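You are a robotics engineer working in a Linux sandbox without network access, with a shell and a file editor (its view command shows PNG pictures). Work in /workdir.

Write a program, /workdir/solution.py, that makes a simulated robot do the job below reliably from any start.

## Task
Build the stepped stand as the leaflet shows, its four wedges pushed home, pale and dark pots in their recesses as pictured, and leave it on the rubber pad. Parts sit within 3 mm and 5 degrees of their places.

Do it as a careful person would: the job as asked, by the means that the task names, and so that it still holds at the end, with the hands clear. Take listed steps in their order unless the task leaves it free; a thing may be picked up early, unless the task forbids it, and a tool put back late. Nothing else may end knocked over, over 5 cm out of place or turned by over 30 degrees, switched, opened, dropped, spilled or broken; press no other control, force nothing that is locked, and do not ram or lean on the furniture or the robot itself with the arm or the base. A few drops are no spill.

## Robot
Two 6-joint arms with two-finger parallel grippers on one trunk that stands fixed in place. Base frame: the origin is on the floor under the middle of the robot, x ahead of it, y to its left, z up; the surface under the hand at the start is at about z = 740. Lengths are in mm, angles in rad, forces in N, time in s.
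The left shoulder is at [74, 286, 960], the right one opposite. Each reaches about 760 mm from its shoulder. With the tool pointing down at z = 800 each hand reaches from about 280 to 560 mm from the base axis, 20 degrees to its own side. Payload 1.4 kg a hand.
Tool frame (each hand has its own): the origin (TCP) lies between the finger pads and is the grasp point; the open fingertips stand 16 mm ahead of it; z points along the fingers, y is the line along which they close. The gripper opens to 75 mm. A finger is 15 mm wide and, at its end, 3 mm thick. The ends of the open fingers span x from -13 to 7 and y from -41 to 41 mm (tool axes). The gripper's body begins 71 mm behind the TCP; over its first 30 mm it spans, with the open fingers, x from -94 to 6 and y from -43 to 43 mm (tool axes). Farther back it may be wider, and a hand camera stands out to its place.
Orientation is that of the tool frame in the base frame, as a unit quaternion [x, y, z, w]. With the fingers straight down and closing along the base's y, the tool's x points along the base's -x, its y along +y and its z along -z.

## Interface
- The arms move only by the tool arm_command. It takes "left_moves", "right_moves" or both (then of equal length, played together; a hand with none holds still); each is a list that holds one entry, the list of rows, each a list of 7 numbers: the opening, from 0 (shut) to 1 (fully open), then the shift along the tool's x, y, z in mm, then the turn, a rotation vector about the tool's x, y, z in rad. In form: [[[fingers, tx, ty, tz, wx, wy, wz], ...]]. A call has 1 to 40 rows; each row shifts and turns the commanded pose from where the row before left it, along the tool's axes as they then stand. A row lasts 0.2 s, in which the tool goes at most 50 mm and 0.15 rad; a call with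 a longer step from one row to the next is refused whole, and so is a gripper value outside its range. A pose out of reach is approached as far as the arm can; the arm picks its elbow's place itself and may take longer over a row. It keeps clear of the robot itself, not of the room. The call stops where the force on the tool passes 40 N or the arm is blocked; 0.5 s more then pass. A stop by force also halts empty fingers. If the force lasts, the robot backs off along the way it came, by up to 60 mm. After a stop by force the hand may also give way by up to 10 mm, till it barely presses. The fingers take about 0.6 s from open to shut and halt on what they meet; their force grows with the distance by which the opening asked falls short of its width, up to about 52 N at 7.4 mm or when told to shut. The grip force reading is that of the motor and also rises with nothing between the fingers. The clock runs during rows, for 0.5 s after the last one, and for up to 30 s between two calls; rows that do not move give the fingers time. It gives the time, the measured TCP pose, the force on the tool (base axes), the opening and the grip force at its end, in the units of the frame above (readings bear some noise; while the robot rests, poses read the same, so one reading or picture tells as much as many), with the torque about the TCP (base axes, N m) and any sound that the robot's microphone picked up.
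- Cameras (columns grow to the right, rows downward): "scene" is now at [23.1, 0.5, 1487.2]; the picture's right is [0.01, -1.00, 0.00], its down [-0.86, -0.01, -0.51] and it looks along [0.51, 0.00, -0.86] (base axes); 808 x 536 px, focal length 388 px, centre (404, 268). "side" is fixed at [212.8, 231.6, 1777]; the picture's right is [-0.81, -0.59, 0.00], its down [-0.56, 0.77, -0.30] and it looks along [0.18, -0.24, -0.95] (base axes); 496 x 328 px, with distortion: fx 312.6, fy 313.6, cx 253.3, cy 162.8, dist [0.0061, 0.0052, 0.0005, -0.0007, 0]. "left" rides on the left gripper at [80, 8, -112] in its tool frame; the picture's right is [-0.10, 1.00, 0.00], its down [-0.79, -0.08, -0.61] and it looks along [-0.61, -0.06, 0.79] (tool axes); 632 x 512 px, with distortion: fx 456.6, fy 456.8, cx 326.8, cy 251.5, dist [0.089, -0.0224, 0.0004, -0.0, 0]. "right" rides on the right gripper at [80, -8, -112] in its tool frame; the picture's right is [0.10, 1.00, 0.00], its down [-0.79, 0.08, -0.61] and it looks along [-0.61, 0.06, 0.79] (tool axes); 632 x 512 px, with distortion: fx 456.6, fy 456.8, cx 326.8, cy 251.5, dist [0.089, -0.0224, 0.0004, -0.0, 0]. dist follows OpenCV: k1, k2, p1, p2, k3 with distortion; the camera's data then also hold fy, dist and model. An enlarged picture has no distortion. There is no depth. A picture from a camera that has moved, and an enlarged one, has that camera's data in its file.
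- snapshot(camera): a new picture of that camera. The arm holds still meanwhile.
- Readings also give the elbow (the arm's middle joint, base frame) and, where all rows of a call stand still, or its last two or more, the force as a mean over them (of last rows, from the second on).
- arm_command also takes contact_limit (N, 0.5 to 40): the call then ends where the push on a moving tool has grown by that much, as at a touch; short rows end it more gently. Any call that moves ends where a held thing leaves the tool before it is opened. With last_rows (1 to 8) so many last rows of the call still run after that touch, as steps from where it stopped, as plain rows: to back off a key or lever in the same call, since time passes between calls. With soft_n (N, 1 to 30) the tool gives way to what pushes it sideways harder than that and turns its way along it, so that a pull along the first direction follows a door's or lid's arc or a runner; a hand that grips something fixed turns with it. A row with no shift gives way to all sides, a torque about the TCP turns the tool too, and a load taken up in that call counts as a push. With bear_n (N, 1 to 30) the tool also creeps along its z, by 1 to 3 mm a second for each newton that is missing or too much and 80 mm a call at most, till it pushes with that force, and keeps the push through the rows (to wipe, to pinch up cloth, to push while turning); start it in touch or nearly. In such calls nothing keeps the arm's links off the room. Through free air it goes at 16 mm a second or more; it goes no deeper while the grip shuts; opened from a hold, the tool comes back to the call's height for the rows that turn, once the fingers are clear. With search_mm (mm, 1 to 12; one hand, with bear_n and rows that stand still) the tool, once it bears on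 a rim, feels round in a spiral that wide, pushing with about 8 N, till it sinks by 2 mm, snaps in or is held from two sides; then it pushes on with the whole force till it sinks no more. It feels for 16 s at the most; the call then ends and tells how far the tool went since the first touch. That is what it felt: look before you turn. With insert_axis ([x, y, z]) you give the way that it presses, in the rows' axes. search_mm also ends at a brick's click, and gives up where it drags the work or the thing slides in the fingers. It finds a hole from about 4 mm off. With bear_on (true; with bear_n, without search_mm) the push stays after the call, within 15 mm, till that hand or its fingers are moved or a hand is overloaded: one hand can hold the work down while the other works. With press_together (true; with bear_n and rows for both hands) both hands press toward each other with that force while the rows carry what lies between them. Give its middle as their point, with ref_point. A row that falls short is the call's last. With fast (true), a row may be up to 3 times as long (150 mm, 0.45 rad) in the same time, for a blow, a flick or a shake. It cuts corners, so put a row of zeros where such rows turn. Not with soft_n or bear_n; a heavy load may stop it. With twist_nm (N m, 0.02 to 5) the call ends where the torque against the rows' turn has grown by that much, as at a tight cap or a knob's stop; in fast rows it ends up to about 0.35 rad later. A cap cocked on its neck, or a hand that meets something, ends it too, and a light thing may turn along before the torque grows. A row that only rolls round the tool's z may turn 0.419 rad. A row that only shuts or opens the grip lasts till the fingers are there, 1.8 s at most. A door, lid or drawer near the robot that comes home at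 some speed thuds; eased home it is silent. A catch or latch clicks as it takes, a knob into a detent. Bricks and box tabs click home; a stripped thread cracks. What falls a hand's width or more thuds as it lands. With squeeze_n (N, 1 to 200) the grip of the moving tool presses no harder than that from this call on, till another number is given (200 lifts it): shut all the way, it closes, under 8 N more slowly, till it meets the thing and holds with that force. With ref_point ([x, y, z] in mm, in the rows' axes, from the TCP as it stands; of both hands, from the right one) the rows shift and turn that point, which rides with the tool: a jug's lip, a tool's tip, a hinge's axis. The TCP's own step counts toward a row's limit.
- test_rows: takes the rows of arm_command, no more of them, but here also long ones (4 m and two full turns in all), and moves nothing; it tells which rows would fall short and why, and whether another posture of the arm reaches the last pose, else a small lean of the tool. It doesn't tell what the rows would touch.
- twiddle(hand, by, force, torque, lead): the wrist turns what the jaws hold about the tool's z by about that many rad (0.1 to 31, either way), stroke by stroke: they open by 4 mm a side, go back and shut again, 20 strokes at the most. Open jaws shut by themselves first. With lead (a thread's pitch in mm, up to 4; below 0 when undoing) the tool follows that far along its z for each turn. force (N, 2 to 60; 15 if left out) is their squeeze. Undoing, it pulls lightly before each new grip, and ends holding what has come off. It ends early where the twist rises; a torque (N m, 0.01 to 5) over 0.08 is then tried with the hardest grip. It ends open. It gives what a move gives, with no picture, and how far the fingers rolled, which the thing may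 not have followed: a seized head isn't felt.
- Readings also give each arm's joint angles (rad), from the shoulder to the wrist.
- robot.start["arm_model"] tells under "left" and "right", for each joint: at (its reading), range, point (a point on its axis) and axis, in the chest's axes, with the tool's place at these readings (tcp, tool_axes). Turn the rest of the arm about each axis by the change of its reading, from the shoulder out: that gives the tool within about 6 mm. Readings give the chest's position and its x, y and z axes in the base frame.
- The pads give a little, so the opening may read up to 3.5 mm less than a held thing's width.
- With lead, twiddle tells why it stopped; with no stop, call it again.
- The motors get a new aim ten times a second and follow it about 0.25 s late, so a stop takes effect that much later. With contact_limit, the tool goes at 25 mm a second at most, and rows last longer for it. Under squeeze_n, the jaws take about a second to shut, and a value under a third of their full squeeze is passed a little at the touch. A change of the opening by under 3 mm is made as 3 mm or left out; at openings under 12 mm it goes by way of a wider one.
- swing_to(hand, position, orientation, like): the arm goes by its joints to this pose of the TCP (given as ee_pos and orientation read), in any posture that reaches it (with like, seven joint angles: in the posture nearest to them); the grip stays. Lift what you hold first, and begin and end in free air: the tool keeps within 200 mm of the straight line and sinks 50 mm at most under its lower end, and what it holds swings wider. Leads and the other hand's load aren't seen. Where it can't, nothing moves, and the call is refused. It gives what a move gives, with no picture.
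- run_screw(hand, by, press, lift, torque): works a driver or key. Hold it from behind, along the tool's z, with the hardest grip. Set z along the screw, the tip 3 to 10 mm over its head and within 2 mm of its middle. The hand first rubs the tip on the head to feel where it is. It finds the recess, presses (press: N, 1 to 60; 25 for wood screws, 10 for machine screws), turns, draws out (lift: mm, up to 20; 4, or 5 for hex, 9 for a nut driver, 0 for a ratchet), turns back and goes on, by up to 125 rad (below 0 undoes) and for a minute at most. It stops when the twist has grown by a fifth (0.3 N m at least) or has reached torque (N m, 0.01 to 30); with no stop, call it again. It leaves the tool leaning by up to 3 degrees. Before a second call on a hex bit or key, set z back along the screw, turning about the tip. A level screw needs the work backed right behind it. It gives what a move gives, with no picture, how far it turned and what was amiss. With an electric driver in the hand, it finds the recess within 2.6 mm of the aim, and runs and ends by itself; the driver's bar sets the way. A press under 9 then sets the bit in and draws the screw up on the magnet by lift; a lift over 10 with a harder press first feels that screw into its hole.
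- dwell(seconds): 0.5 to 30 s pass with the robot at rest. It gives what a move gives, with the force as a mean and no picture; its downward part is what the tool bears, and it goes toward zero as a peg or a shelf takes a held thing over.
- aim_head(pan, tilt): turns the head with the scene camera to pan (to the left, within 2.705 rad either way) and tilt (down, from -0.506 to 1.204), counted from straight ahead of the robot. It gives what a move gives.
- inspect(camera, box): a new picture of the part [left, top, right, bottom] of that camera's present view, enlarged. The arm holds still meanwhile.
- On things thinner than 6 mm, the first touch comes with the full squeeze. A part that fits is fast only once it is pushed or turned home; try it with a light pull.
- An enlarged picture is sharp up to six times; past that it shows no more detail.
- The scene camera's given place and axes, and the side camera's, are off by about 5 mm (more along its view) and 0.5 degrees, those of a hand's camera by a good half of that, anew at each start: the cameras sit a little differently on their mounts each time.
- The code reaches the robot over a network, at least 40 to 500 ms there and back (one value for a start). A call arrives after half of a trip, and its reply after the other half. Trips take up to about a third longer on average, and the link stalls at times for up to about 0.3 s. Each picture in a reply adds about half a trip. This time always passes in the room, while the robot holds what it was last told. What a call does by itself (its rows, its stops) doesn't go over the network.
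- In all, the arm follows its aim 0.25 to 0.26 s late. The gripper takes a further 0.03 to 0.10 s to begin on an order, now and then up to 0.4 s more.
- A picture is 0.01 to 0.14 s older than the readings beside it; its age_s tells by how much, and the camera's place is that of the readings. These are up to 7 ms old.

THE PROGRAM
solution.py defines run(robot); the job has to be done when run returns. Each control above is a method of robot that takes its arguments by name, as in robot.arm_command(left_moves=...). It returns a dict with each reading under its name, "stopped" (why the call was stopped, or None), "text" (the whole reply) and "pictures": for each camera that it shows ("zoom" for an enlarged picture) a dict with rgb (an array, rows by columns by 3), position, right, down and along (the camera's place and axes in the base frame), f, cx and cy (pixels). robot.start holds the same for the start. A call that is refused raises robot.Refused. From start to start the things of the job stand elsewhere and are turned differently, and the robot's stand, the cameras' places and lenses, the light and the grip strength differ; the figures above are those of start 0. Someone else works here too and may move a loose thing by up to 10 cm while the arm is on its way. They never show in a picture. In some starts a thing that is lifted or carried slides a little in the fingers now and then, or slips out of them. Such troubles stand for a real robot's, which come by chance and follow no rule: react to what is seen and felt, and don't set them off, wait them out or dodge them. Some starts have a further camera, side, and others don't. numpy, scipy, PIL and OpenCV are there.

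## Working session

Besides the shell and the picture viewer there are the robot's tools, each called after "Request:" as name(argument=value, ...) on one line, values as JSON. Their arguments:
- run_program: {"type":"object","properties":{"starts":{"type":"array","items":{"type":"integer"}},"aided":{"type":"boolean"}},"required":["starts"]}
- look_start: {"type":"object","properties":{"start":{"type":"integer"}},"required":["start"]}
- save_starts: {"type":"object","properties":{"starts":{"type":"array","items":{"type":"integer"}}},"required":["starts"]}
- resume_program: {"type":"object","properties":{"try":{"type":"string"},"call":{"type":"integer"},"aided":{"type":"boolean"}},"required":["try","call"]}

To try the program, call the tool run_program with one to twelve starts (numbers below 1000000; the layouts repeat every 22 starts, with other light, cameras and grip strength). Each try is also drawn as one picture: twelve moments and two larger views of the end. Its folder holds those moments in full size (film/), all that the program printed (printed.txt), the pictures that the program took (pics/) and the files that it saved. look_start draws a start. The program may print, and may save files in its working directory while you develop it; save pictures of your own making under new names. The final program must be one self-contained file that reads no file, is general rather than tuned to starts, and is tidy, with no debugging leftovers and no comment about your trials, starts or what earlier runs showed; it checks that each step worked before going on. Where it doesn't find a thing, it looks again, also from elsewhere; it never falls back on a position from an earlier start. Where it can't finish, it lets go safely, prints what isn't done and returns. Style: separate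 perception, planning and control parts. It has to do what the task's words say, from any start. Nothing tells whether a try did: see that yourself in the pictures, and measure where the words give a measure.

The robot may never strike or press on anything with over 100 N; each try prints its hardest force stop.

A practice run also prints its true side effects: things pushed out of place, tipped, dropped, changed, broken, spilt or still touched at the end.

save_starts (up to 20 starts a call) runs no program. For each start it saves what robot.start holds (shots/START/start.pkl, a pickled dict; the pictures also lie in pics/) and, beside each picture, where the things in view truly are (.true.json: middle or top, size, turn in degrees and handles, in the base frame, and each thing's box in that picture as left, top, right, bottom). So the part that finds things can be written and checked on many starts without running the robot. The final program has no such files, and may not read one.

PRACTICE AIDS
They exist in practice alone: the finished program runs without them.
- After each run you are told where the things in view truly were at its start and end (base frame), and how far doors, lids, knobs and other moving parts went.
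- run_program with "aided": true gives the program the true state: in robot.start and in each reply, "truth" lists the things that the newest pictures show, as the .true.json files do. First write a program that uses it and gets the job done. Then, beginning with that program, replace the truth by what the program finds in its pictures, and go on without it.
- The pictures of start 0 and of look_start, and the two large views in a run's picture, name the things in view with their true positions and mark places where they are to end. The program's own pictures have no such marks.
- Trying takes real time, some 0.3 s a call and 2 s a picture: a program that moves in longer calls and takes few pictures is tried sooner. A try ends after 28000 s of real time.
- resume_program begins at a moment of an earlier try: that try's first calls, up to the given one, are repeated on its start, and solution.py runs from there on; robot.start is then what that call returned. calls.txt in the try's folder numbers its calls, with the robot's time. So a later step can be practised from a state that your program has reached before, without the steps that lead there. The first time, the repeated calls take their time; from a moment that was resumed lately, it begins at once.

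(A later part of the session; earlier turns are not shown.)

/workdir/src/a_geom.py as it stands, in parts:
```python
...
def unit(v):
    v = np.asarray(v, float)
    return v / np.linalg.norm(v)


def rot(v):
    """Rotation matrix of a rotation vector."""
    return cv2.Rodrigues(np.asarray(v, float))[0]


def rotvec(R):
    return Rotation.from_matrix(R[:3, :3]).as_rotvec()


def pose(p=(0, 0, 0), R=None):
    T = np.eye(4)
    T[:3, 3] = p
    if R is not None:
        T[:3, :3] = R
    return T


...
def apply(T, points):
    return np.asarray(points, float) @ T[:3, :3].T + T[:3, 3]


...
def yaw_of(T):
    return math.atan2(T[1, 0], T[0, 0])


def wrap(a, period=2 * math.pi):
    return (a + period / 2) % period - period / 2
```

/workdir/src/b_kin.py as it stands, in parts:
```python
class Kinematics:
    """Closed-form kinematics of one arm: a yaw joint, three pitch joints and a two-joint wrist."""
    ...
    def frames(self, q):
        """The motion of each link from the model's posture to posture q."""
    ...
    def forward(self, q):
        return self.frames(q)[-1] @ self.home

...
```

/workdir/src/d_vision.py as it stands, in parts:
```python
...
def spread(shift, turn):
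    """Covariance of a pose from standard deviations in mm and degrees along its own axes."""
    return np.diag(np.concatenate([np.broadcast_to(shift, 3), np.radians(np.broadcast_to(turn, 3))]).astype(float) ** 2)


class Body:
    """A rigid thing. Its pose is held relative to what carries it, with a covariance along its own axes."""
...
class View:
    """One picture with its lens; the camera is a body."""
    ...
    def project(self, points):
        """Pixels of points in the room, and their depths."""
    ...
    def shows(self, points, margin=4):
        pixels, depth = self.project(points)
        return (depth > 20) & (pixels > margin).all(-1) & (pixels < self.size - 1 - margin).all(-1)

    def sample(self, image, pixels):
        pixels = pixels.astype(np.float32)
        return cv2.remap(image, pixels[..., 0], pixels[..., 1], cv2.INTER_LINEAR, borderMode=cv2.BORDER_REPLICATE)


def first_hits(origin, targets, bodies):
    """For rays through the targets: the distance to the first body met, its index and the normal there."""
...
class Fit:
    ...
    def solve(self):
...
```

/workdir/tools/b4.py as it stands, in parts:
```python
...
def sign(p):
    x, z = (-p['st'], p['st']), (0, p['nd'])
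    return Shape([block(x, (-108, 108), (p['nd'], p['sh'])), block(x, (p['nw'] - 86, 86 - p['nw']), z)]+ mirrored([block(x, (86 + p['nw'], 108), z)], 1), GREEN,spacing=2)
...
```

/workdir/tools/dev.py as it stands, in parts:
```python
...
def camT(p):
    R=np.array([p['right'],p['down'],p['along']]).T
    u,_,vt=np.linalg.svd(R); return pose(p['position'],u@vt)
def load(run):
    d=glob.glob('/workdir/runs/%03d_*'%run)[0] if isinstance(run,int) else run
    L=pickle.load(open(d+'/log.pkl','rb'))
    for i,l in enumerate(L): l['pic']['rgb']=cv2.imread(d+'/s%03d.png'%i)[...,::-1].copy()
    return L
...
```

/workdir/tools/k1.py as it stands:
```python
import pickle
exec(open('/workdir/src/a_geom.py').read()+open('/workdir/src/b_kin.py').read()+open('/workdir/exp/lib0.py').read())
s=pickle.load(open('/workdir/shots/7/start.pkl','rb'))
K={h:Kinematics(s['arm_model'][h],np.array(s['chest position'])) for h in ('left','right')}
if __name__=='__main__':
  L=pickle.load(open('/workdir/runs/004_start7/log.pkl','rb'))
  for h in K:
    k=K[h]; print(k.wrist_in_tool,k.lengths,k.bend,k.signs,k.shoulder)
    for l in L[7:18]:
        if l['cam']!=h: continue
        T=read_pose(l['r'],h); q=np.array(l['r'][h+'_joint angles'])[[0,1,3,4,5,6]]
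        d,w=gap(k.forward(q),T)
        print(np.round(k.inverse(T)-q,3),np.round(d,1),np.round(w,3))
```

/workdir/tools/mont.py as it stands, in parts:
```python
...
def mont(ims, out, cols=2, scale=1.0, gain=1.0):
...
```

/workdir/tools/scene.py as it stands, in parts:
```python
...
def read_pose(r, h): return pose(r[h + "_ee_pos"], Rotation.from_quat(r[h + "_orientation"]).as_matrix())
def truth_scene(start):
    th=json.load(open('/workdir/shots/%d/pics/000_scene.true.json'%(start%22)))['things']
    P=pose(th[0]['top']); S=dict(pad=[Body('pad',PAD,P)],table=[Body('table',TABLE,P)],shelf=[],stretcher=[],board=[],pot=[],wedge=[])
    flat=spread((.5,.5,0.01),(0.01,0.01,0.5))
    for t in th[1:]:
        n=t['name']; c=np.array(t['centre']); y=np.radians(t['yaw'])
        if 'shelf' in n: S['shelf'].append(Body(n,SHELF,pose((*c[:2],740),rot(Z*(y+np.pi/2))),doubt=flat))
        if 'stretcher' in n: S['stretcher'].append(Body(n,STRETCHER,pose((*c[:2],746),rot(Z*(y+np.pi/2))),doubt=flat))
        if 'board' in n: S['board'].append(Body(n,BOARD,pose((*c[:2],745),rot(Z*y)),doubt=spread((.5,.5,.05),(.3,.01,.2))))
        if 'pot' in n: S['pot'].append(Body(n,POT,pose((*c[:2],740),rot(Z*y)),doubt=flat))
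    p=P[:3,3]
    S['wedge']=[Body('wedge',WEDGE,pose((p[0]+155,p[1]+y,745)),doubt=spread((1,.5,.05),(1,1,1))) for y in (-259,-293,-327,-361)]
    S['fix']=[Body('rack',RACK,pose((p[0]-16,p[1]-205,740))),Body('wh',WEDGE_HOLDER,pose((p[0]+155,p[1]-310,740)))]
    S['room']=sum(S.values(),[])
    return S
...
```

```bash
cd /workdir && rm tools/b3.pkl tools/b4.pkl && python3 - <<'EOF'
p='src/c_shapes.py'; s=open(p).read()
i=s.index('FINGER = Shape(')
s=s[:i]+'''

def finger_shape(side):
    levels = ((-7.2, 2.4, 16), (-9.9, 3.2, 13), (-18.2, 4.8, 4), (-24.5, 6.3, -6), (-31.3, 10, -18), (-47.3, 19.4, -40),
              (-97, 30, -59), (-97, 30, -70))
    shape = Shape(np.array(loft(*(((back, 5), (0.48, outer), z) for back, outer, z in levels))) * (1, side, 1), DARK, 1.0)
    points, tangents = shape.edges
    shape.edges = points[points[:, 2] > -30], tangents[points[:, 2] > -30]
    return shape


def palm_shape(side):
    """The gripper's body with its motor and the camera on its stalk."""
    lens = block((-12, 12), (-12, 12), (-32, 2)) @ rot(Y * -0.655).T + (80, 8 * side, -112)
    return Shape([block((-97, 6), (-45, 45), (-92, -60)), block((-75, -13), (-31, 31), (-200, -92)),
                  block((-13, 80), (-14, 14), (-134, -118)), lens], GREY)


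FINGERS = finger_shape(1), finger_shape(-1)
'''
open(p,'w').write(s)
EOF
cat > src/e_find.py <<'EOF'


# ---------------------------------------------------------------- perception: searching the table for a shape

class Overhead:
    """The edges that some views show, laid onto level planes over a rectangle of the table."""

    STEP = 1.5

    def __init__(self, views, low, high):
        self.views, self.low = views, np.asarray(low, float)
        xs, ys = (np.arange(a, b, self.STEP) for a, b in zip(low, high))
        self.cells = np.stack(np.meshgrid(xs, ys, indexing="ij"), -1)
        self.fields = {}

    def field(self, z):
        """Edge strength as a complex number whose angle is twice the direction across the edge."""
        if z not in self.fields:
            points = np.dstack([self.cells, np.full(self.cells.shape[:2], float(z))])
            field, finest = np.zeros(points.shape[:2], np.complex64), np.zeros(points.shape[:2])
            for view in self.views:
                pixels, depth = view.project(points)
                detail = np.where(view.shows(points, margin=8), view.focal[0] / np.maximum(depth, 1), 0)
                blur = max(0.3, 0.4 * self.STEP * detail.max())
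                tones = view.sample(cv2.GaussianBlur(view.tones, (0, 0), blur), pixels)
                dx, dy = np.gradient(tones, axis=(0, 1))
                slope = dx + 1j * dy
                twice = slope.mean(2) ** 2 + 4 * (slope @ (1, -0.7, -0.3)) ** 2
                field = np.where(detail > finest, twice / (np.abs(twice) + 0.06 ** 2), field)
                finest = np.maximum(detail, finest)
            self.fields[z] = field.astype(np.complex64)
        return self.fields[z]

    def candidates(self, shape, rest, turns, count, apart):
        """The likeliest poses of a shape that rests like this, over the given turns about the vertical."""
        points, tangents = shape.edges
        points, tangents = apply(rest, points), tangents @ rest[:3, :3].T
        eye = np.array([0, 0, 1e5])
        depth = first_hits(eye, points, [Body("", shape, rest)])[0]
        keep = (np.abs(tangents[:, 2]) < 0.3) & (points[:, 2] > points[:, 2].min() + 3) & (depth > eye[2] - points[:, 2] - 1.5)
        keep = np.random.default_rng(0).permutation(np.flatnonzero(keep))[:160]
        points, weights = points[keep], tangents[keep, 1] ** 2 - tangents[keep, 0] ** 2
        levels = np.rint(points[:, 2] / 2).astype(int) * 2
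        rim = int(np.linalg.norm(points[:, :2], axis=1).max() / self.STEP) + 2
        rows, columns = self.cells.shape[:2]
        best, best_turn = np.full((rows, columns), -1.0, np.float32), np.zeros((rows, columns))
        for turn in turns:
            offsets = np.rint((points @ rot(Z * turn).T)[:, :2] / self.STEP).astype(int) + rim
            score = np.zeros((rows, columns), np.float32)
            for z in np.unique(levels):
                along = np.pad((self.field(z) * np.complex64(np.exp(-2j * turn))).real, rim)
                for (i, j), weight in zip(offsets[levels == z], weights[levels == z]):
                    (np.add if weight > 0 else np.subtract)(score, along[i:i + rows, j:j + columns], out=score)
            best_turn[score > best] = turn
            best = np.maximum(best, score)
        found = []
        for _ in range(count):
            at = np.unravel_index(best.argmax(), best.shape)
            found.append((float(best[at]) / len(points), pose((*self.cells[at], 0), rot(Z * best_turn[at])) @ rest))
            best[np.linalg.norm(self.cells - self.cells[at], axis=-1) < apart] = -1
        return found
EOF
cd tools && cat > u2.py <<'EOF'
from scene import *
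def runof(st): return [d for d in glob.glob('/workdir/runs/0*_start%d'%st) if d.split('/')[-1][:3] in ('006','007','011')][0]
def report(name,c,truth,n):
    o=[]
    for s,T in c:
        d=min(np.linalg.norm(T[:2,3]-b.T[:2,3]) for b in truth) if truth else -1
        o.append('%.2f(%d)'%(s,d))
    return name+' '+' '.join(o[:n])+' | '+' '.join(o[n:n+2])
if __name__=='__main__':
  for st in map(int,sys.argv[1:]):
    L=load(runof(st)); S=truth_scene(st); t0=time.time()
    cam=Body('cam',None,camT(L[0]['pic']),None,spread((5,5,8),0.5))
    V=[View(l['pic'],cam) for l in L[:4]]
    c=Overhead(V[:1],(150,-350),(650,250)).candidates(PAD,pose((0,0,PAD_Z)),np.radians(np.arange(-10,10.1,1)),3,40)
    p=c[0][1][:2,3]; print(st,report('pad',c,S['pad'],1),np.round(np.degrees(yaw_of(c[0][1]))),'%.1f'%(time.time()-t0))
    left=Overhead(V,p+(-170,-50),p+(330,450)); right=Overhead(V,p+(-170,-450),p+(340,-100))
    full=np.radians(np.arange(0,180,2))
    print('  ',report('shelf',left.candidates(SHELF,pose((0,0,TABLE_Z)),full,6,25),S['shelf'],3),report('str',left.candidates(STRETCHER,pose((0,0,TABLE_Z+6)),full,6,20),S['stretcher'],2),'%.1f'%(time.time()-t0))
    print('  ',report('board',right.candidates(BOARD,pose((0,0,745)),np.radians(np.arange(-10,10.1,2)),4,20),S['board'],2),report('pot',right.candidates(POT,pose((0,0,TABLE_Z)),np.radians(np.arange(0,90,5)),8,30),S['pot'],6),report('wedge',right.candidates(WEDGE,pose((0,0,745)),np.radians([-10,0,10]),8,10),S['wedge'],4),'%.1f'%(time.time()-t0))
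EOF
OMP_NUM_THREADS=1 python3 u2.py 0 1 2 3 13 14
```

```text
Traceback (most recent call last):
  File "/workdir/tools/u2.py", line 1, in <module>
    from scene import *
  File "/workdir/tools/scene.py", line 18, in <module>
    F2=Shape(FINGER.solids*(1,-1,1),GREY,1.5)
             ^^^^^^
NameError: name 'FINGER' is not defined. Did you mean: 'FINGERS'?
```

```bash
cd /workdir/tools && python3 - <<'EOF'
s=open('scene.py').read(); s=s[:s.index('F2=Shape')]; open('scene.py','w').write(s)
EOF
OMP_NUM_THREADS=1 python3 u2.py 0 1 2 3 13 14
```

```text
0 pad 0.68(3) | 0.52(49) 0.41(38) 0.0 0.2
   shelf 0.79(4) 0.77(4) 0.75(4) | 0.40(30) 0.39(37) str 0.88(2) 0.79(4) | 0.52(39) 0.51(32) 1.5
   board 0.56(4) 0.48(3) | 0.31(79) 0.26(79) pot 0.83(5) 0.78(4) 0.73(4) 0.68(4) 0.57(2) 0.56(122) | 0.36(46) 0.33(44) wedge 0.65(3) 0.64(4) 0.60(3) 0.59(65) | 0.55(110) 0.53(108) 2.5
1 pad 0.67(1) | 0.50(44) 0.39(43) 0.0 0.2
   shelf 0.79(3) 0.78(3) 0.74(3) | 0.41(34) 0.38(33) str 0.86(3) 0.84(4) | 0.50(211) 0.46(217) 1.5
   board 0.56(1) 0.44(1) | 0.29(77) 0.28(83) pot 0.80(2) 0.77(1) 0.76(2) 0.76(2) 0.72(151) 0.38(40) | 0.35(87) 0.34(38) wedge 0.65(3) 0.62(4) 0.62(182) 0.58(147) | 0.57(147) 0.55(196) 2.5
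2 pad 0.58(8) | 0.44(50) 0.37(36) 0.0 0.2
   shelf 0.80(7) 0.76(7) 0.73(9) | 0.43(37) 0.39(38) str 0.88(9) 0.83(9) | 0.47(48) 0.47(16) 1.2
   board 0.53(8) 0.40(7) | 0.28(79) 0.27(80) pot 0.79(6) 0.78(7) 0.76(6) 0.73(8) 0.71(8) 0.68(156) | 0.47(46) 0.45(119) wedge 0.65(8) 0.64(7) 0.58(132) 0.58(162) | 0.57(273) 0.55(99) 2.1
3 pad 0.66(8) | 0.42(267) 0.37(49) 0.0 0.2
   shelf 0.78(7) 0.76(7) 0.60(6) | 0.39(22) 0.39(55) str 0.88(9) 0.85(8) | 0.50(37) 0.49(215) 1.3
   board 0.59(8) 0.46(8) | 0.28(82) 0.27(72) pot 0.80(9) 0.78(8) 0.73(8) 0.72(168) 0.70(9) 0.67(143) | 0.45(43) 0.33(130) wedge 0.64(9) 0.57(208) 0.56(258) 0.54(149) | 0.53(271) 0.51(172) 2.2
13 pad 0.66(8) | 0.48(53) 0.46(267) 0.0 0.2
   shelf 0.78(6) 0.76(6) 0.74(6) | 0.40(49) 0.39(49) str 0.86(7) 0.84(6) | 0.48(22) 0.48(26) 1.3
   board 0.58(7) 0.49(7) | 0.27(84) 0.25(76) pot 0.83(8) 0.78(7) 0.78(7) 0.77(7) 0.75(248) 0.56(171) | 0.37(43) 0.32(41) wedge 0.62(6) 0.62(258) 0.62(187) 0.62(6) | 0.61(139) 0.60(7) 2.1
14 pad 0.58(2) | 0.47(49) 0.43(270) 0.0 0.2
   shelf 0.76(4) 0.73(3) 0.73(4) | 0.39(45) 0.37(45) str 0.82(3) 0.81(4) | 0.48(143) 0.47(29) 1.4
   board 0.50(1) 0.38(1) | 0.27(82) 0.26(80) pot 0.79(104) 0.77(2) 0.75(2) 0.75(2) 0.75(1) 0.56(38) | 0.53(156) 0.37(41) wedge 0.64(3) 0.63(2) 0.58(49) 0.56(113) | 0.55(77) 0.54(86) 2.3
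```

```bash
cd /workdir/tools && cat > u3.py <<'EOF'
from u2 import *
out={}
for st in range(20):
    L=load(runof(st)); S=truth_scene(st)
    cam=Body('cam',None,camT(L[0]['pic']),None,spread((5,5,8),0.5))
    V=[View(l['pic'],cam) for l in L[:4]]
    seen=S['pad']+S['shelf']+S['board']+S['stretcher']
    f=Fit(V,seen,[cam],S['room']).solve()
    p=S['pad'][0].T[:2,3]
    left=Overhead(V,p+(-170,-50),p+(330,450)); right=Overhead(V,p+(-170,-450),p+(340,-100)); full=np.radians(np.arange(0,180,2))
    sh=left.candidates(SHELF,pose((0,0,TABLE_Z)),full,3,25); sr=left.candidates(STRETCHER,pose((0,0,TABLE_Z+6)),full,2,20); po=right.candidates(POT,pose((0,0,TABLE_Z)),np.radians(np.arange(0,90,5)),6,40)
    # leaflet: white blob
    im=V[0].rgb.astype(float); g=im.min(2); m=(g>np.percentile(g,90)*0.95).astype(np.uint8)
    xs=np.arange(150,420,2.); ys=np.arange(-450,700,2.); G=np.stack(np.meshgrid(xs+p[0],ys+p[1],[740.],indexing='ij'),-1)[:,:,0]
    r=V[0].sample(V[0].rgb,V[0].project(G)[0]).astype(float); w=(r.min(2)>1.25*np.median(r[...,1]))&(r[...,0]>0.9*r[...,1])&(r[...,2]>0.8*r[...,0])
    w=cv2.morphologyEx(w.astype(np.uint8),cv2.MORPH_OPEN,np.ones((5,5),np.uint8)); n,lab,stt,_=cv2.connectedComponentsWithStats(w); k=1+stt[1:,4].argmax(); I,J=np.nonzero(lab==k); x0=xs[I.min()]; near=J[I<I.min()+8]
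    out[st]=dict(p=p,cam=cam.local,sh=sh,sr=sr,po=po)
    fm=lambda c:' '.join('(%d,%d,%d%s)'%(*(T[:2,3]-p),np.degrees(wrap(yaw_of(T),np.pi/2)),'' if s>0.5 else '?') for s,T in sorted(c,key=lambda c:c[1][0,3]))
    print(st,p.astype(int),'leaf x%d y%d..%d'%(x0,ys[near.min()],ys[near.max()]),'sh',fm(sh),'sr',fm(sr),'\n     pots',fm(po))
pickle.dump(out,open('layouts.pkl','wb'))
EOF
OMP_NUM_THREADS=1 python3 u3.py
```

```text
0 [415   0] leaf x286 y-158..268 sh (-99,274,-4) (-12,262,0) (76,262,0) sr (152,265,0) (215,211,-2) 
     pots (-114,-358,35) (-32,-282,40) (46,-361,14) (67,-289,5) (157,-186,-30) (223,-291,-4)
1 [415 -50] leaf x274 y-220..96 sh (-101,266,-4) (-12,262,0) (85,287,-2) sr (155,269,3) (212,244,0) 
     pots (-119,-286,-14) (-108,-355,35?) (-84,-390,29) (10,-372,5) (172,-165,-45) (251,-289,35)
2 [415 -50] leaf x258 y-184..244 sh (-110,271,-2) (-8,272,-4) (76,262,0) sr (158,271,2) (214,265,0) 
     pots (-113,-337,-14) (-36,-331,-24) (-2,-414,5) (56,-324,5) (173,-165,-14) (254,-309,-45)
3 [ 315 -100] leaf x304 y-74..216 sh (-105,268,0) (-11,263,-4) (76,262,0) sr (152,271,0) (254,193,0) 
     pots (-110,-397,29) (-36,-318,10) (65,-408,35) (68,-310,-30) (214,-207,29) (217,-394,0)
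4 [415   0] leaf x270 y-134..288 sh (-102,269,0) (-6,265,-2) (83,277,2) sr (161,253,0) (211,274,0) 
     pots (-128,-316,-35) (-38,-360,-14) (58,-289,-20) (80,-376,-40) (166,-156,-30) (295,-237,-35)
5 [365 -50] leaf x282 y34..118 sh (-93,265,2) (-5,274,2) (76,262,0) sr (157,274,3) (224,245,2) 
     pots (-134,-294,-20) (-101,-412,-9) (22,-345,-30) (151,-190,-30) (209,-334,-4) (272,-262,-24)
6 [365   0] leaf x264 y-226..188 sh (-119,262,0) (-12,260,-2) (76,292,-6) sr (157,248,2) (212,299,0) 
     pots (-104,-300,-20) (-8,-325,24) (61,-400,0) (77,-303,10) (182,-187,20) (247,-289,20)
7 [415   0] leaf x262 y-132..262 sh (-101,262,0) (-12,262,0) (70,274,-4) sr (152,265,0) (206,272,-4) 
     pots (-108,-285,-14) (-96,-388,-14) (-26,-309,10) (55,-346,24) (155,-186,24?) (242,-259,10)
8 [415   0] leaf x252 y-172..182 sh (-101,260,0) (0,266,0) (82,262,2) sr (154,251,2) (214,254,0) 
     pots (-98,-396,-4) (-92,-297,-45) (-21,-382,14) (14,-301,24) (191,-165,14) (217,-301,-45)
9 [365 -50] leaf x264 y80..288 sh (-89,262,0) (-6,260,2) (77,274,2) sr (152,269,0) (221,209,3) 
     pots (-125,-291,5) (-33,-280,-9) (43,-384,24) (197,-202,35) (223,-307,0) (325,-340,0)
10 [415 -50] leaf x280 y-48..292 sh (-92,260,3) (-2,260,2) (79,283,0) sr (142,152,0) (235,304,2) 
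     pots (-107,-414,-9) (-101,-325,-45) (-18,-376,-14) (70,-327,-20) (287,-369,-14) (290,-265,40)
11 [415   0] leaf x284 y-236..190 sh (-108,271,3) (-12,262,0) (82,269,3) sr (155,251,0) (226,313,-2) 
     pots (-131,-396,40) (-120,-313,14) (-14,-376,-24) (62,-310,-4) (191,-180,35) (304,-378,-24)
12 [415 -50] leaf x252 y-74..336 sh (-104,272,3) (-5,275,0) (76,262,0) sr (158,259,-2) (214,265,0) 
     pots (-120,-349,-24) (-33,-322,5) (59,-391,14) (151,-411,-20) (227,-184,-40) (286,-304,-40)
13 [ 365 -100] leaf x266 y34..152 sh (-101,262,0) (0,266,-2) (76,262,0) sr (137,262,0) (205,278,-2) 
     pots (-123,-301,-4) (-93,-382,0) (0,-294,-40) (23,-372,0) (146,-193,-35) (277,-343,5)
14 [ 415 -100] leaf x288 y-170..254 sh (-108,271,3) (-12,274,6) (76,262,0) sr (160,269,0) (221,284,2) 
     pots (-108,-301,-30) (-41,-379,-9) (-15,-292,14) (73,-346,-9) (182,-174,-24) (221,-187,-9)
15 [315   0] leaf x272 y64..254 sh (-111,263,-4) (-2,263,2) (89,289,-2) sr (152,265,0) (232,113,0) 
     pots (-83,-319,14) (-2,-352,-35) (77,-370,-4) (161,-156,-4) (241,-283,35) (247,-379,-30)
16 [415   0] leaf x288 y-152..226 sh (-114,266,-2) (-21,268,0) (73,266,0) sr (148,268,-4) (215,185,2) 
     pots (-125,-384,-40) (-119,-298,5) (-15,-352,-45) (74,-343,40) (155,-196,-30?) (272,-295,-14)
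17 [365 -50] leaf x262 y-8..254 sh (-107,274,-6) (-12,262,0) (71,263,2) sr (149,263,-2) (206,250,-2) 
     pots (-110,-400,40) (-104,-291,-4) (-24,-402,40) (55,-361,14) (157,-187,20) (302,-237,5)
18 [415   0] leaf x262 y-160..254 sh (-98,271,2) (-12,262,0) (74,263,-4) sr (155,259,-4) (214,265,0) 
     pots (-108,-333,-14) (-12,-330,-14) (29,-343,-24?) (65,-366,-14) (251,-399,10) (259,-273,14)
19 [365 -50] leaf x256 y-102..202 sh (-99,269,6) (-8,266,3) (80,272,0) sr (148,268,-2) (203,256,0) 
     pots (-104,-291,-20) (-18,-319,24) (64,-375,5) (85,-288,29) (175,-183,-9) (289,-336,-45)
```

```bash
cd /workdir/tools && cat > u4.py <<'EOF'
from u2 import *
from scipy.optimize import least_squares
lay=pickle.load(open('layouts.pkl','rb')); ims=[]
for st in range(20):
    L=load(runof(st)); p=lay[st]['p']; cam=Body('cam',None,lay[st]['cam']); v=View(L[4]['pic'],cam); w=View(L[0]['pic'],cam)
    # flood the sheet in the wide view by Canny-bounded region
    def corners(x): 
        T=pose((p[0]+x[0],p[1]+x[1],740),rot(Z*x[2])@rot(Y*x[5])); return apply(T,[(0,-x[3]/2,0),(0,x[3]/2,0),(0,x[3]/2,x[4]),(0,-x[3]/2,x[4])])
    g=cv2.GaussianBlur(w.rgb.astype(np.float32).mean(2),(0,0),0.8); g=np.log(g+10); gx=cv2.Sobel(g,cv2.CV_32F,1,0)/8; gy=cv2.Sobel(g,cv2.CV_32F,0,1)/8
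    def score(x,off):
        c=w.project(corners(x))[0]; s=0; mid=c.mean(0)
        for i in range(4):
            a,b=c[i],c[(i+1)%4]; n=unit((b-a)[::-1]*(1,-1)); n*=np.sign(n@(mid-a)); P=a+np.linspace(0.02,.98,60)[:,None]*(b-a)
            d=w.sample(g,(P+off*n)[None])[0]-w.sample(g,(P-off*n)[None])[0]; s+=np.tanh(d/0.15).mean()
        return s/4
    from scipy.optimize import minimize
    best=None
    for y0 in range(-80,161,40):
      for x0 in (270,300):
        x=np.array([x0,y0,0,420,297,0.26]); sc=np.array([10,10,.03,10,10,.03])
        for off in (10,4,1.5):
            x=x+sc*minimize(lambda d:-score(x+d*sc,off),np.zeros(6),method='Nelder-Mead',options=dict(initial_simplex=np.vstack([np.zeros(6),np.eye(6)*off/8]),maxfev=250)).x
        s=score(x,1.5)
        if best is None or s>best[0]: best=(s,x)
    s,x=best; print(st,'%.2f'%s,np.round(x*[1,1,57.3,1,1,57.3],1),flush=True)
EOF
OMP_NUM_THREADS=1 timeout 550 python3 u4.py
```

```text
0 0.99 [285.4  53.1   0.3 424.6 303.1  31. ]
1 0.99 [279.6 -14.5  -3.3 422.  304.5  29.1]
2 0.98 [259.4  31.2  -1.6 422.8 303.9  29.6]
3 0.83 [301.8  13.4   1.  413.1 283.9  23.2]
4 0.98 [271.2  74.    1.2 424.8 305.   30.6]
5 0.99 [279.2  32.3   3.6 416.8 305.3  27.3]
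6 0.99 [266.4 -24.1  -1.6 425.2 302.8  30.6]
7 0.98 [269.1  47.    2.4 419.  302.8  27. ]
8 0.97 [258.2 -33.4   2.1 421.2 303.9  27.5]
9 0.97 [274.9  75.    3.8 416.9 305.5  27.7]
10 0.98 [281.6  78.9   1.4 421.7 304.8  29.4]
11 0.98 [285.6 -21.6  -1.8 426.7 304.9  31.7]
12 0.98 [253.6 120.8   1.2 420.7 304.   29. ]
13 0.98 [291.7 -57.4   8.  420.2 304.9  27.5]
14 0.98 [287.3  43.2  -1.3 420.8 304.9  29.2]
15 0.89 [282.7  39.9   4.2 406.8 311.9  20.9]
16 0.98 [289.7  12.3   1.9 419.5 306.1  27.4]
17 0.99 [268.9  37.3   6.  421.6 304.3  29.9]
18 0.96 [265.3  44.4  -2.9 413.9 306.2  23.3]
19 0.98 [261.    1.1   2.8 419.2 304.3  27.3]
```

```bash
cd /workdir
python3 - <<'EOF'
p='/workdir/src/c_shapes.py'; s=open(p).read()
s=s.replace('''

def finger_shape''','''LEAFLET = Shape([prism([(0, 0), (3, 0), (146, 268), (143, 268)], 1, -210, 210)], GREY, spacing=8.0)


def finger_shape''',1).replace("0))\n\nLEAFLET","0))\nLEAFLET")
open(p,'w').write(s)
p='/workdir/src/e_find.py'; s=open(p).read()
s=s.replace(" & (points[:, 2] > points[:, 2].min() + 3)","")
open(p,'w').write(s)
EOF
cd tools && cat > u5.py <<'EOF'
from u2 import *
from k1 import K
k=K['left']; print(k.points,k.at,k.lengths,k.limits)
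def link(a,b,side,x,y,ends):
    z=unit(b-a); T=pose(a,np.array([np.cross(side,z),side,z]).T); return Shape([block(x,y,(-ends[0],np.linalg.norm(b-a)+ends[1]))],GREY),T
ims=[]
for src in ('/workdir/shots/7/start.pkl','/workdir/shots/3/start.pkl'):
  s=pickle.load(open(src,'rb'))
  for cn in ('scene','side'):
    if cn not in s['pictures']: continue
    p=s['pictures'][cn]; v=View(p,Body('c',None,camT(p))); im=v.rgb[...,::-1].copy()
    for h in K:
        k=Kinematics(s['arm_model'][h],np.array(s['chest position'])); q=np.array(s[h+'_joint angles'])[[0,1,3,4,5,6]]; F=k.frames(q); P=k.points; w=apply(k.home,k.wrist_in_tool); side=k.axes[1]
        L=[(1,link(P[1],P[2],side,(-36,36),(-42,42),(40,36))),(2,link(P[2],P[3],side,(-80,30),(-40,40),(30,36))),(3,link(P[3],w,side,(-75,36),(-40,40),(36,30)))]
        it=[(sh,F[i]@T) for i,(sh,T) in L]+[(palm_shape(1 if h=='left' else -1),k.forward(q))]
        for sh,T in it:
            for so in sh.solids:
                c=v.project(apply(T,so))[0]
                for i,j in RIDGES: cv2.line(im,tuple(c[i].astype(int)),tuple(c[j].astype(int)),(0,255,255),1,cv2.LINE_AA)
    ims.append(im if cn=='scene' else cv2.resize(im,None,fx=1.6,fy=1.6))
mont(ims[:2],'/workdir/pics/a.png',2,0.95,1.4)
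EOF
OMP_NUM_THREADS=1 python3 u5.py
```

```text
[[  60.1  300.   919.1]
 [  79.2  306.   960. ]
 [ 107.2  314.9 1222.4]
 [ 345.9  390.7 1192.1]
 [ 383.3  402.7 1118. ]
 [ 345.4  391.1 1082.8]] [-0.31  0.11  1.82  1.21  1.58 -0.31] [np.float64(264.0397129221285), np.float64(252.27251138401908), np.float64(73.98984135988914)] [[-2.58  3.02]
 [-1.54  2.06]
 [ 0.03  3.05]
 [-1.54  1.54]
 [ 0.03  3.11]
 [-2.06  2.06]]
```

View /workdir/pics/a.png

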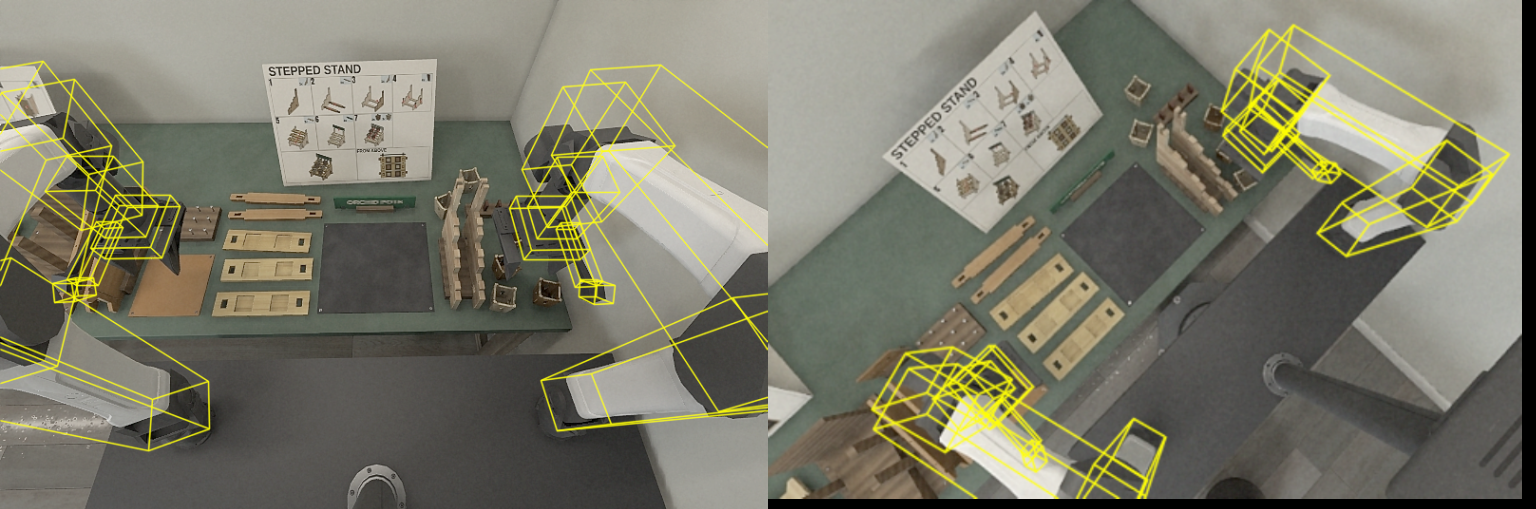

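```bash
cd /workdir/tools && cat > u6.py <<'EOF'
from u2 import *
for st in range(20):
    s=pickle.load(open('/workdir/shots/%d/start.pkl'%st,'rb')); S=truth_scene(st)
    cam=Body('cam',None,camT(s['pictures']['scene'])); c=Overhead([View(s['pictures']['scene'],cam)],(150,-350),(650,250)).candidates(PAD,pose((0,0,PAD_Z)),np.radians(np.arange(-10,10.1,1)),2,40)
    print(st,np.round(s['left_ee_pos']),np.round(s['right_ee_pos']),np.round(np.degrees(rotvec(read_pose(s,'left')@pose(R=np.diag([-1,1,-1]))))),s['left_opening'],s['head pan, tilt'],report('pad',c,S['pad'],1))
EOF
OMP_NUM_THREADS=1 python3 u6.py; cat ../runs/012_start7/calls.txt | head -5 | cut -c1-200; ls ../runs/012_start7/film
```

```text
0 [270.  44. 955.] [ 330. -217.  991.] [ 0. -0. -0.] 74.9 [0.007, 1.037] pad 0.44(4) | 0.41(49)
1 [272.   8. 955.] [ 360. -349.  954.] [-0.  0. -0.] 75.0 [-0.005, 0.911] pad 0.49(1) | 0.40(44)
2 [307. 375. 954.] [ 296. -261.  954.] [ 0.  0. -0.] 75.0 [-0.119, 1.04] pad 0.57(8) | 0.44(49)
3 [272.  -5. 974.] [ 264. -292. 1015.] [ 1.  0. -0.] 75.0 [-0.332, 1.134] pad 0.48(9) | 0.39(267)
4 [292. 414. 953.] [ 310. -242. 1002.] [ 1. -0.  0.] 75.1 [-0.042, 0.958] pad 0.69(2) | 0.50(46)
5 [306. 378. 951.] [ 293. -317. 1026.] [1. 0. 0.] 74.9 [-0.12, 1.082] pad 0.70(2) | 0.52(47)
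6 [270.  39. 955.] [ 294. -263. 1004.] [-0.  0. -0.] 75.1 [-0.01, 1.005] pad 0.50(8) | 0.45(44)
7 [301. 392. 952.] [ 283. -274.  954.] [1. 0. 0.] 74.9 [-0.021, 1.049] pad 0.70(11) | 0.53(41)
8 [298. 402. 952.] [ 312. -242. 1012.] [1. 0. 0.] 74.9 [-0.045, 1.037] pad 0.66(7) | 0.49(52)
9 [274.   4. 955.] [ 312. -339.  954.] [-0. -0. -0.] 75.0 [-0.152, 1.044] pad 0.47(11) | 0.41(54)
10 [274.  -4. 955.] [ 331. -300.  954.] [-0. -0. -0.] 75.0 [-0.136, 1.011] pad 0.51(18) | 0.43(47)
11 [272.  26. 955.] [ 314. -239.  979.] [-0. -0. -0.] 75.0 [-0.087, 1.052] pad 0.35(2) | 0.35(47)
12 [273.  23. 954.] [ 346. -391.  954.] [-0. -0. -0.] 75.1 [-0.105, 1.033] pad 0.43(13) | 0.39(41)
13 [270. -39. 956.] [ 323. -437.  954.] [-0.  0. -0.] 75.2 [-0.278, 1.079] pad 0.50(8) | 0.47(290)
14 [273.  -4. 955.] [ 306. -402.  954.] [-0. -0. -0.] 75.0 [-0.103, 1.086] pad 0.40(2) | 0.34(49)
15 [272.  28. 955.] [ 308. -248.  985.] [-0. -0.  0.] 75.0 [0.077, 1.127] pad 0.51(11) | 0.33(37)
16 [273.  10. 983.] [ 337. -321.  988.] [-0. -0. -0.] 75.0 [-0.325, 1.089] pad 0.43(6) | 0.41(52)
17 [272.   9. 981.] [ 270. -329.  954.] [-0.  0. -0.] 75.1 [-0.227, 1.087] pad 0.54(5) | 0.50(39)
18 [263.  72. 992.] [ 325. -224.  980.] [-0. -0. -0.] 75.0 [0.023, 1.028] pad 0.49(2) | 0.41(42)
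19 [310. 366. 954.] [ 275. -284.  954.] [ 1.  0. -0.] 75.0 [-0.014, 1.077] pad 0.69(8) | 0.50(51)
1 1.2 s arm_command
2 4.7 s arm_command
3 6.3 s dwell
4 7.9 s dwell
5 9.4 s dwell
00_0s.png
01_6s.png
02_17s.png
03_23s.png
04_33s.png
05_39s.png
06_54s.png
07_60s.png
08_73s.png
09_80s.png
10_93s.png
11_93s.png
```

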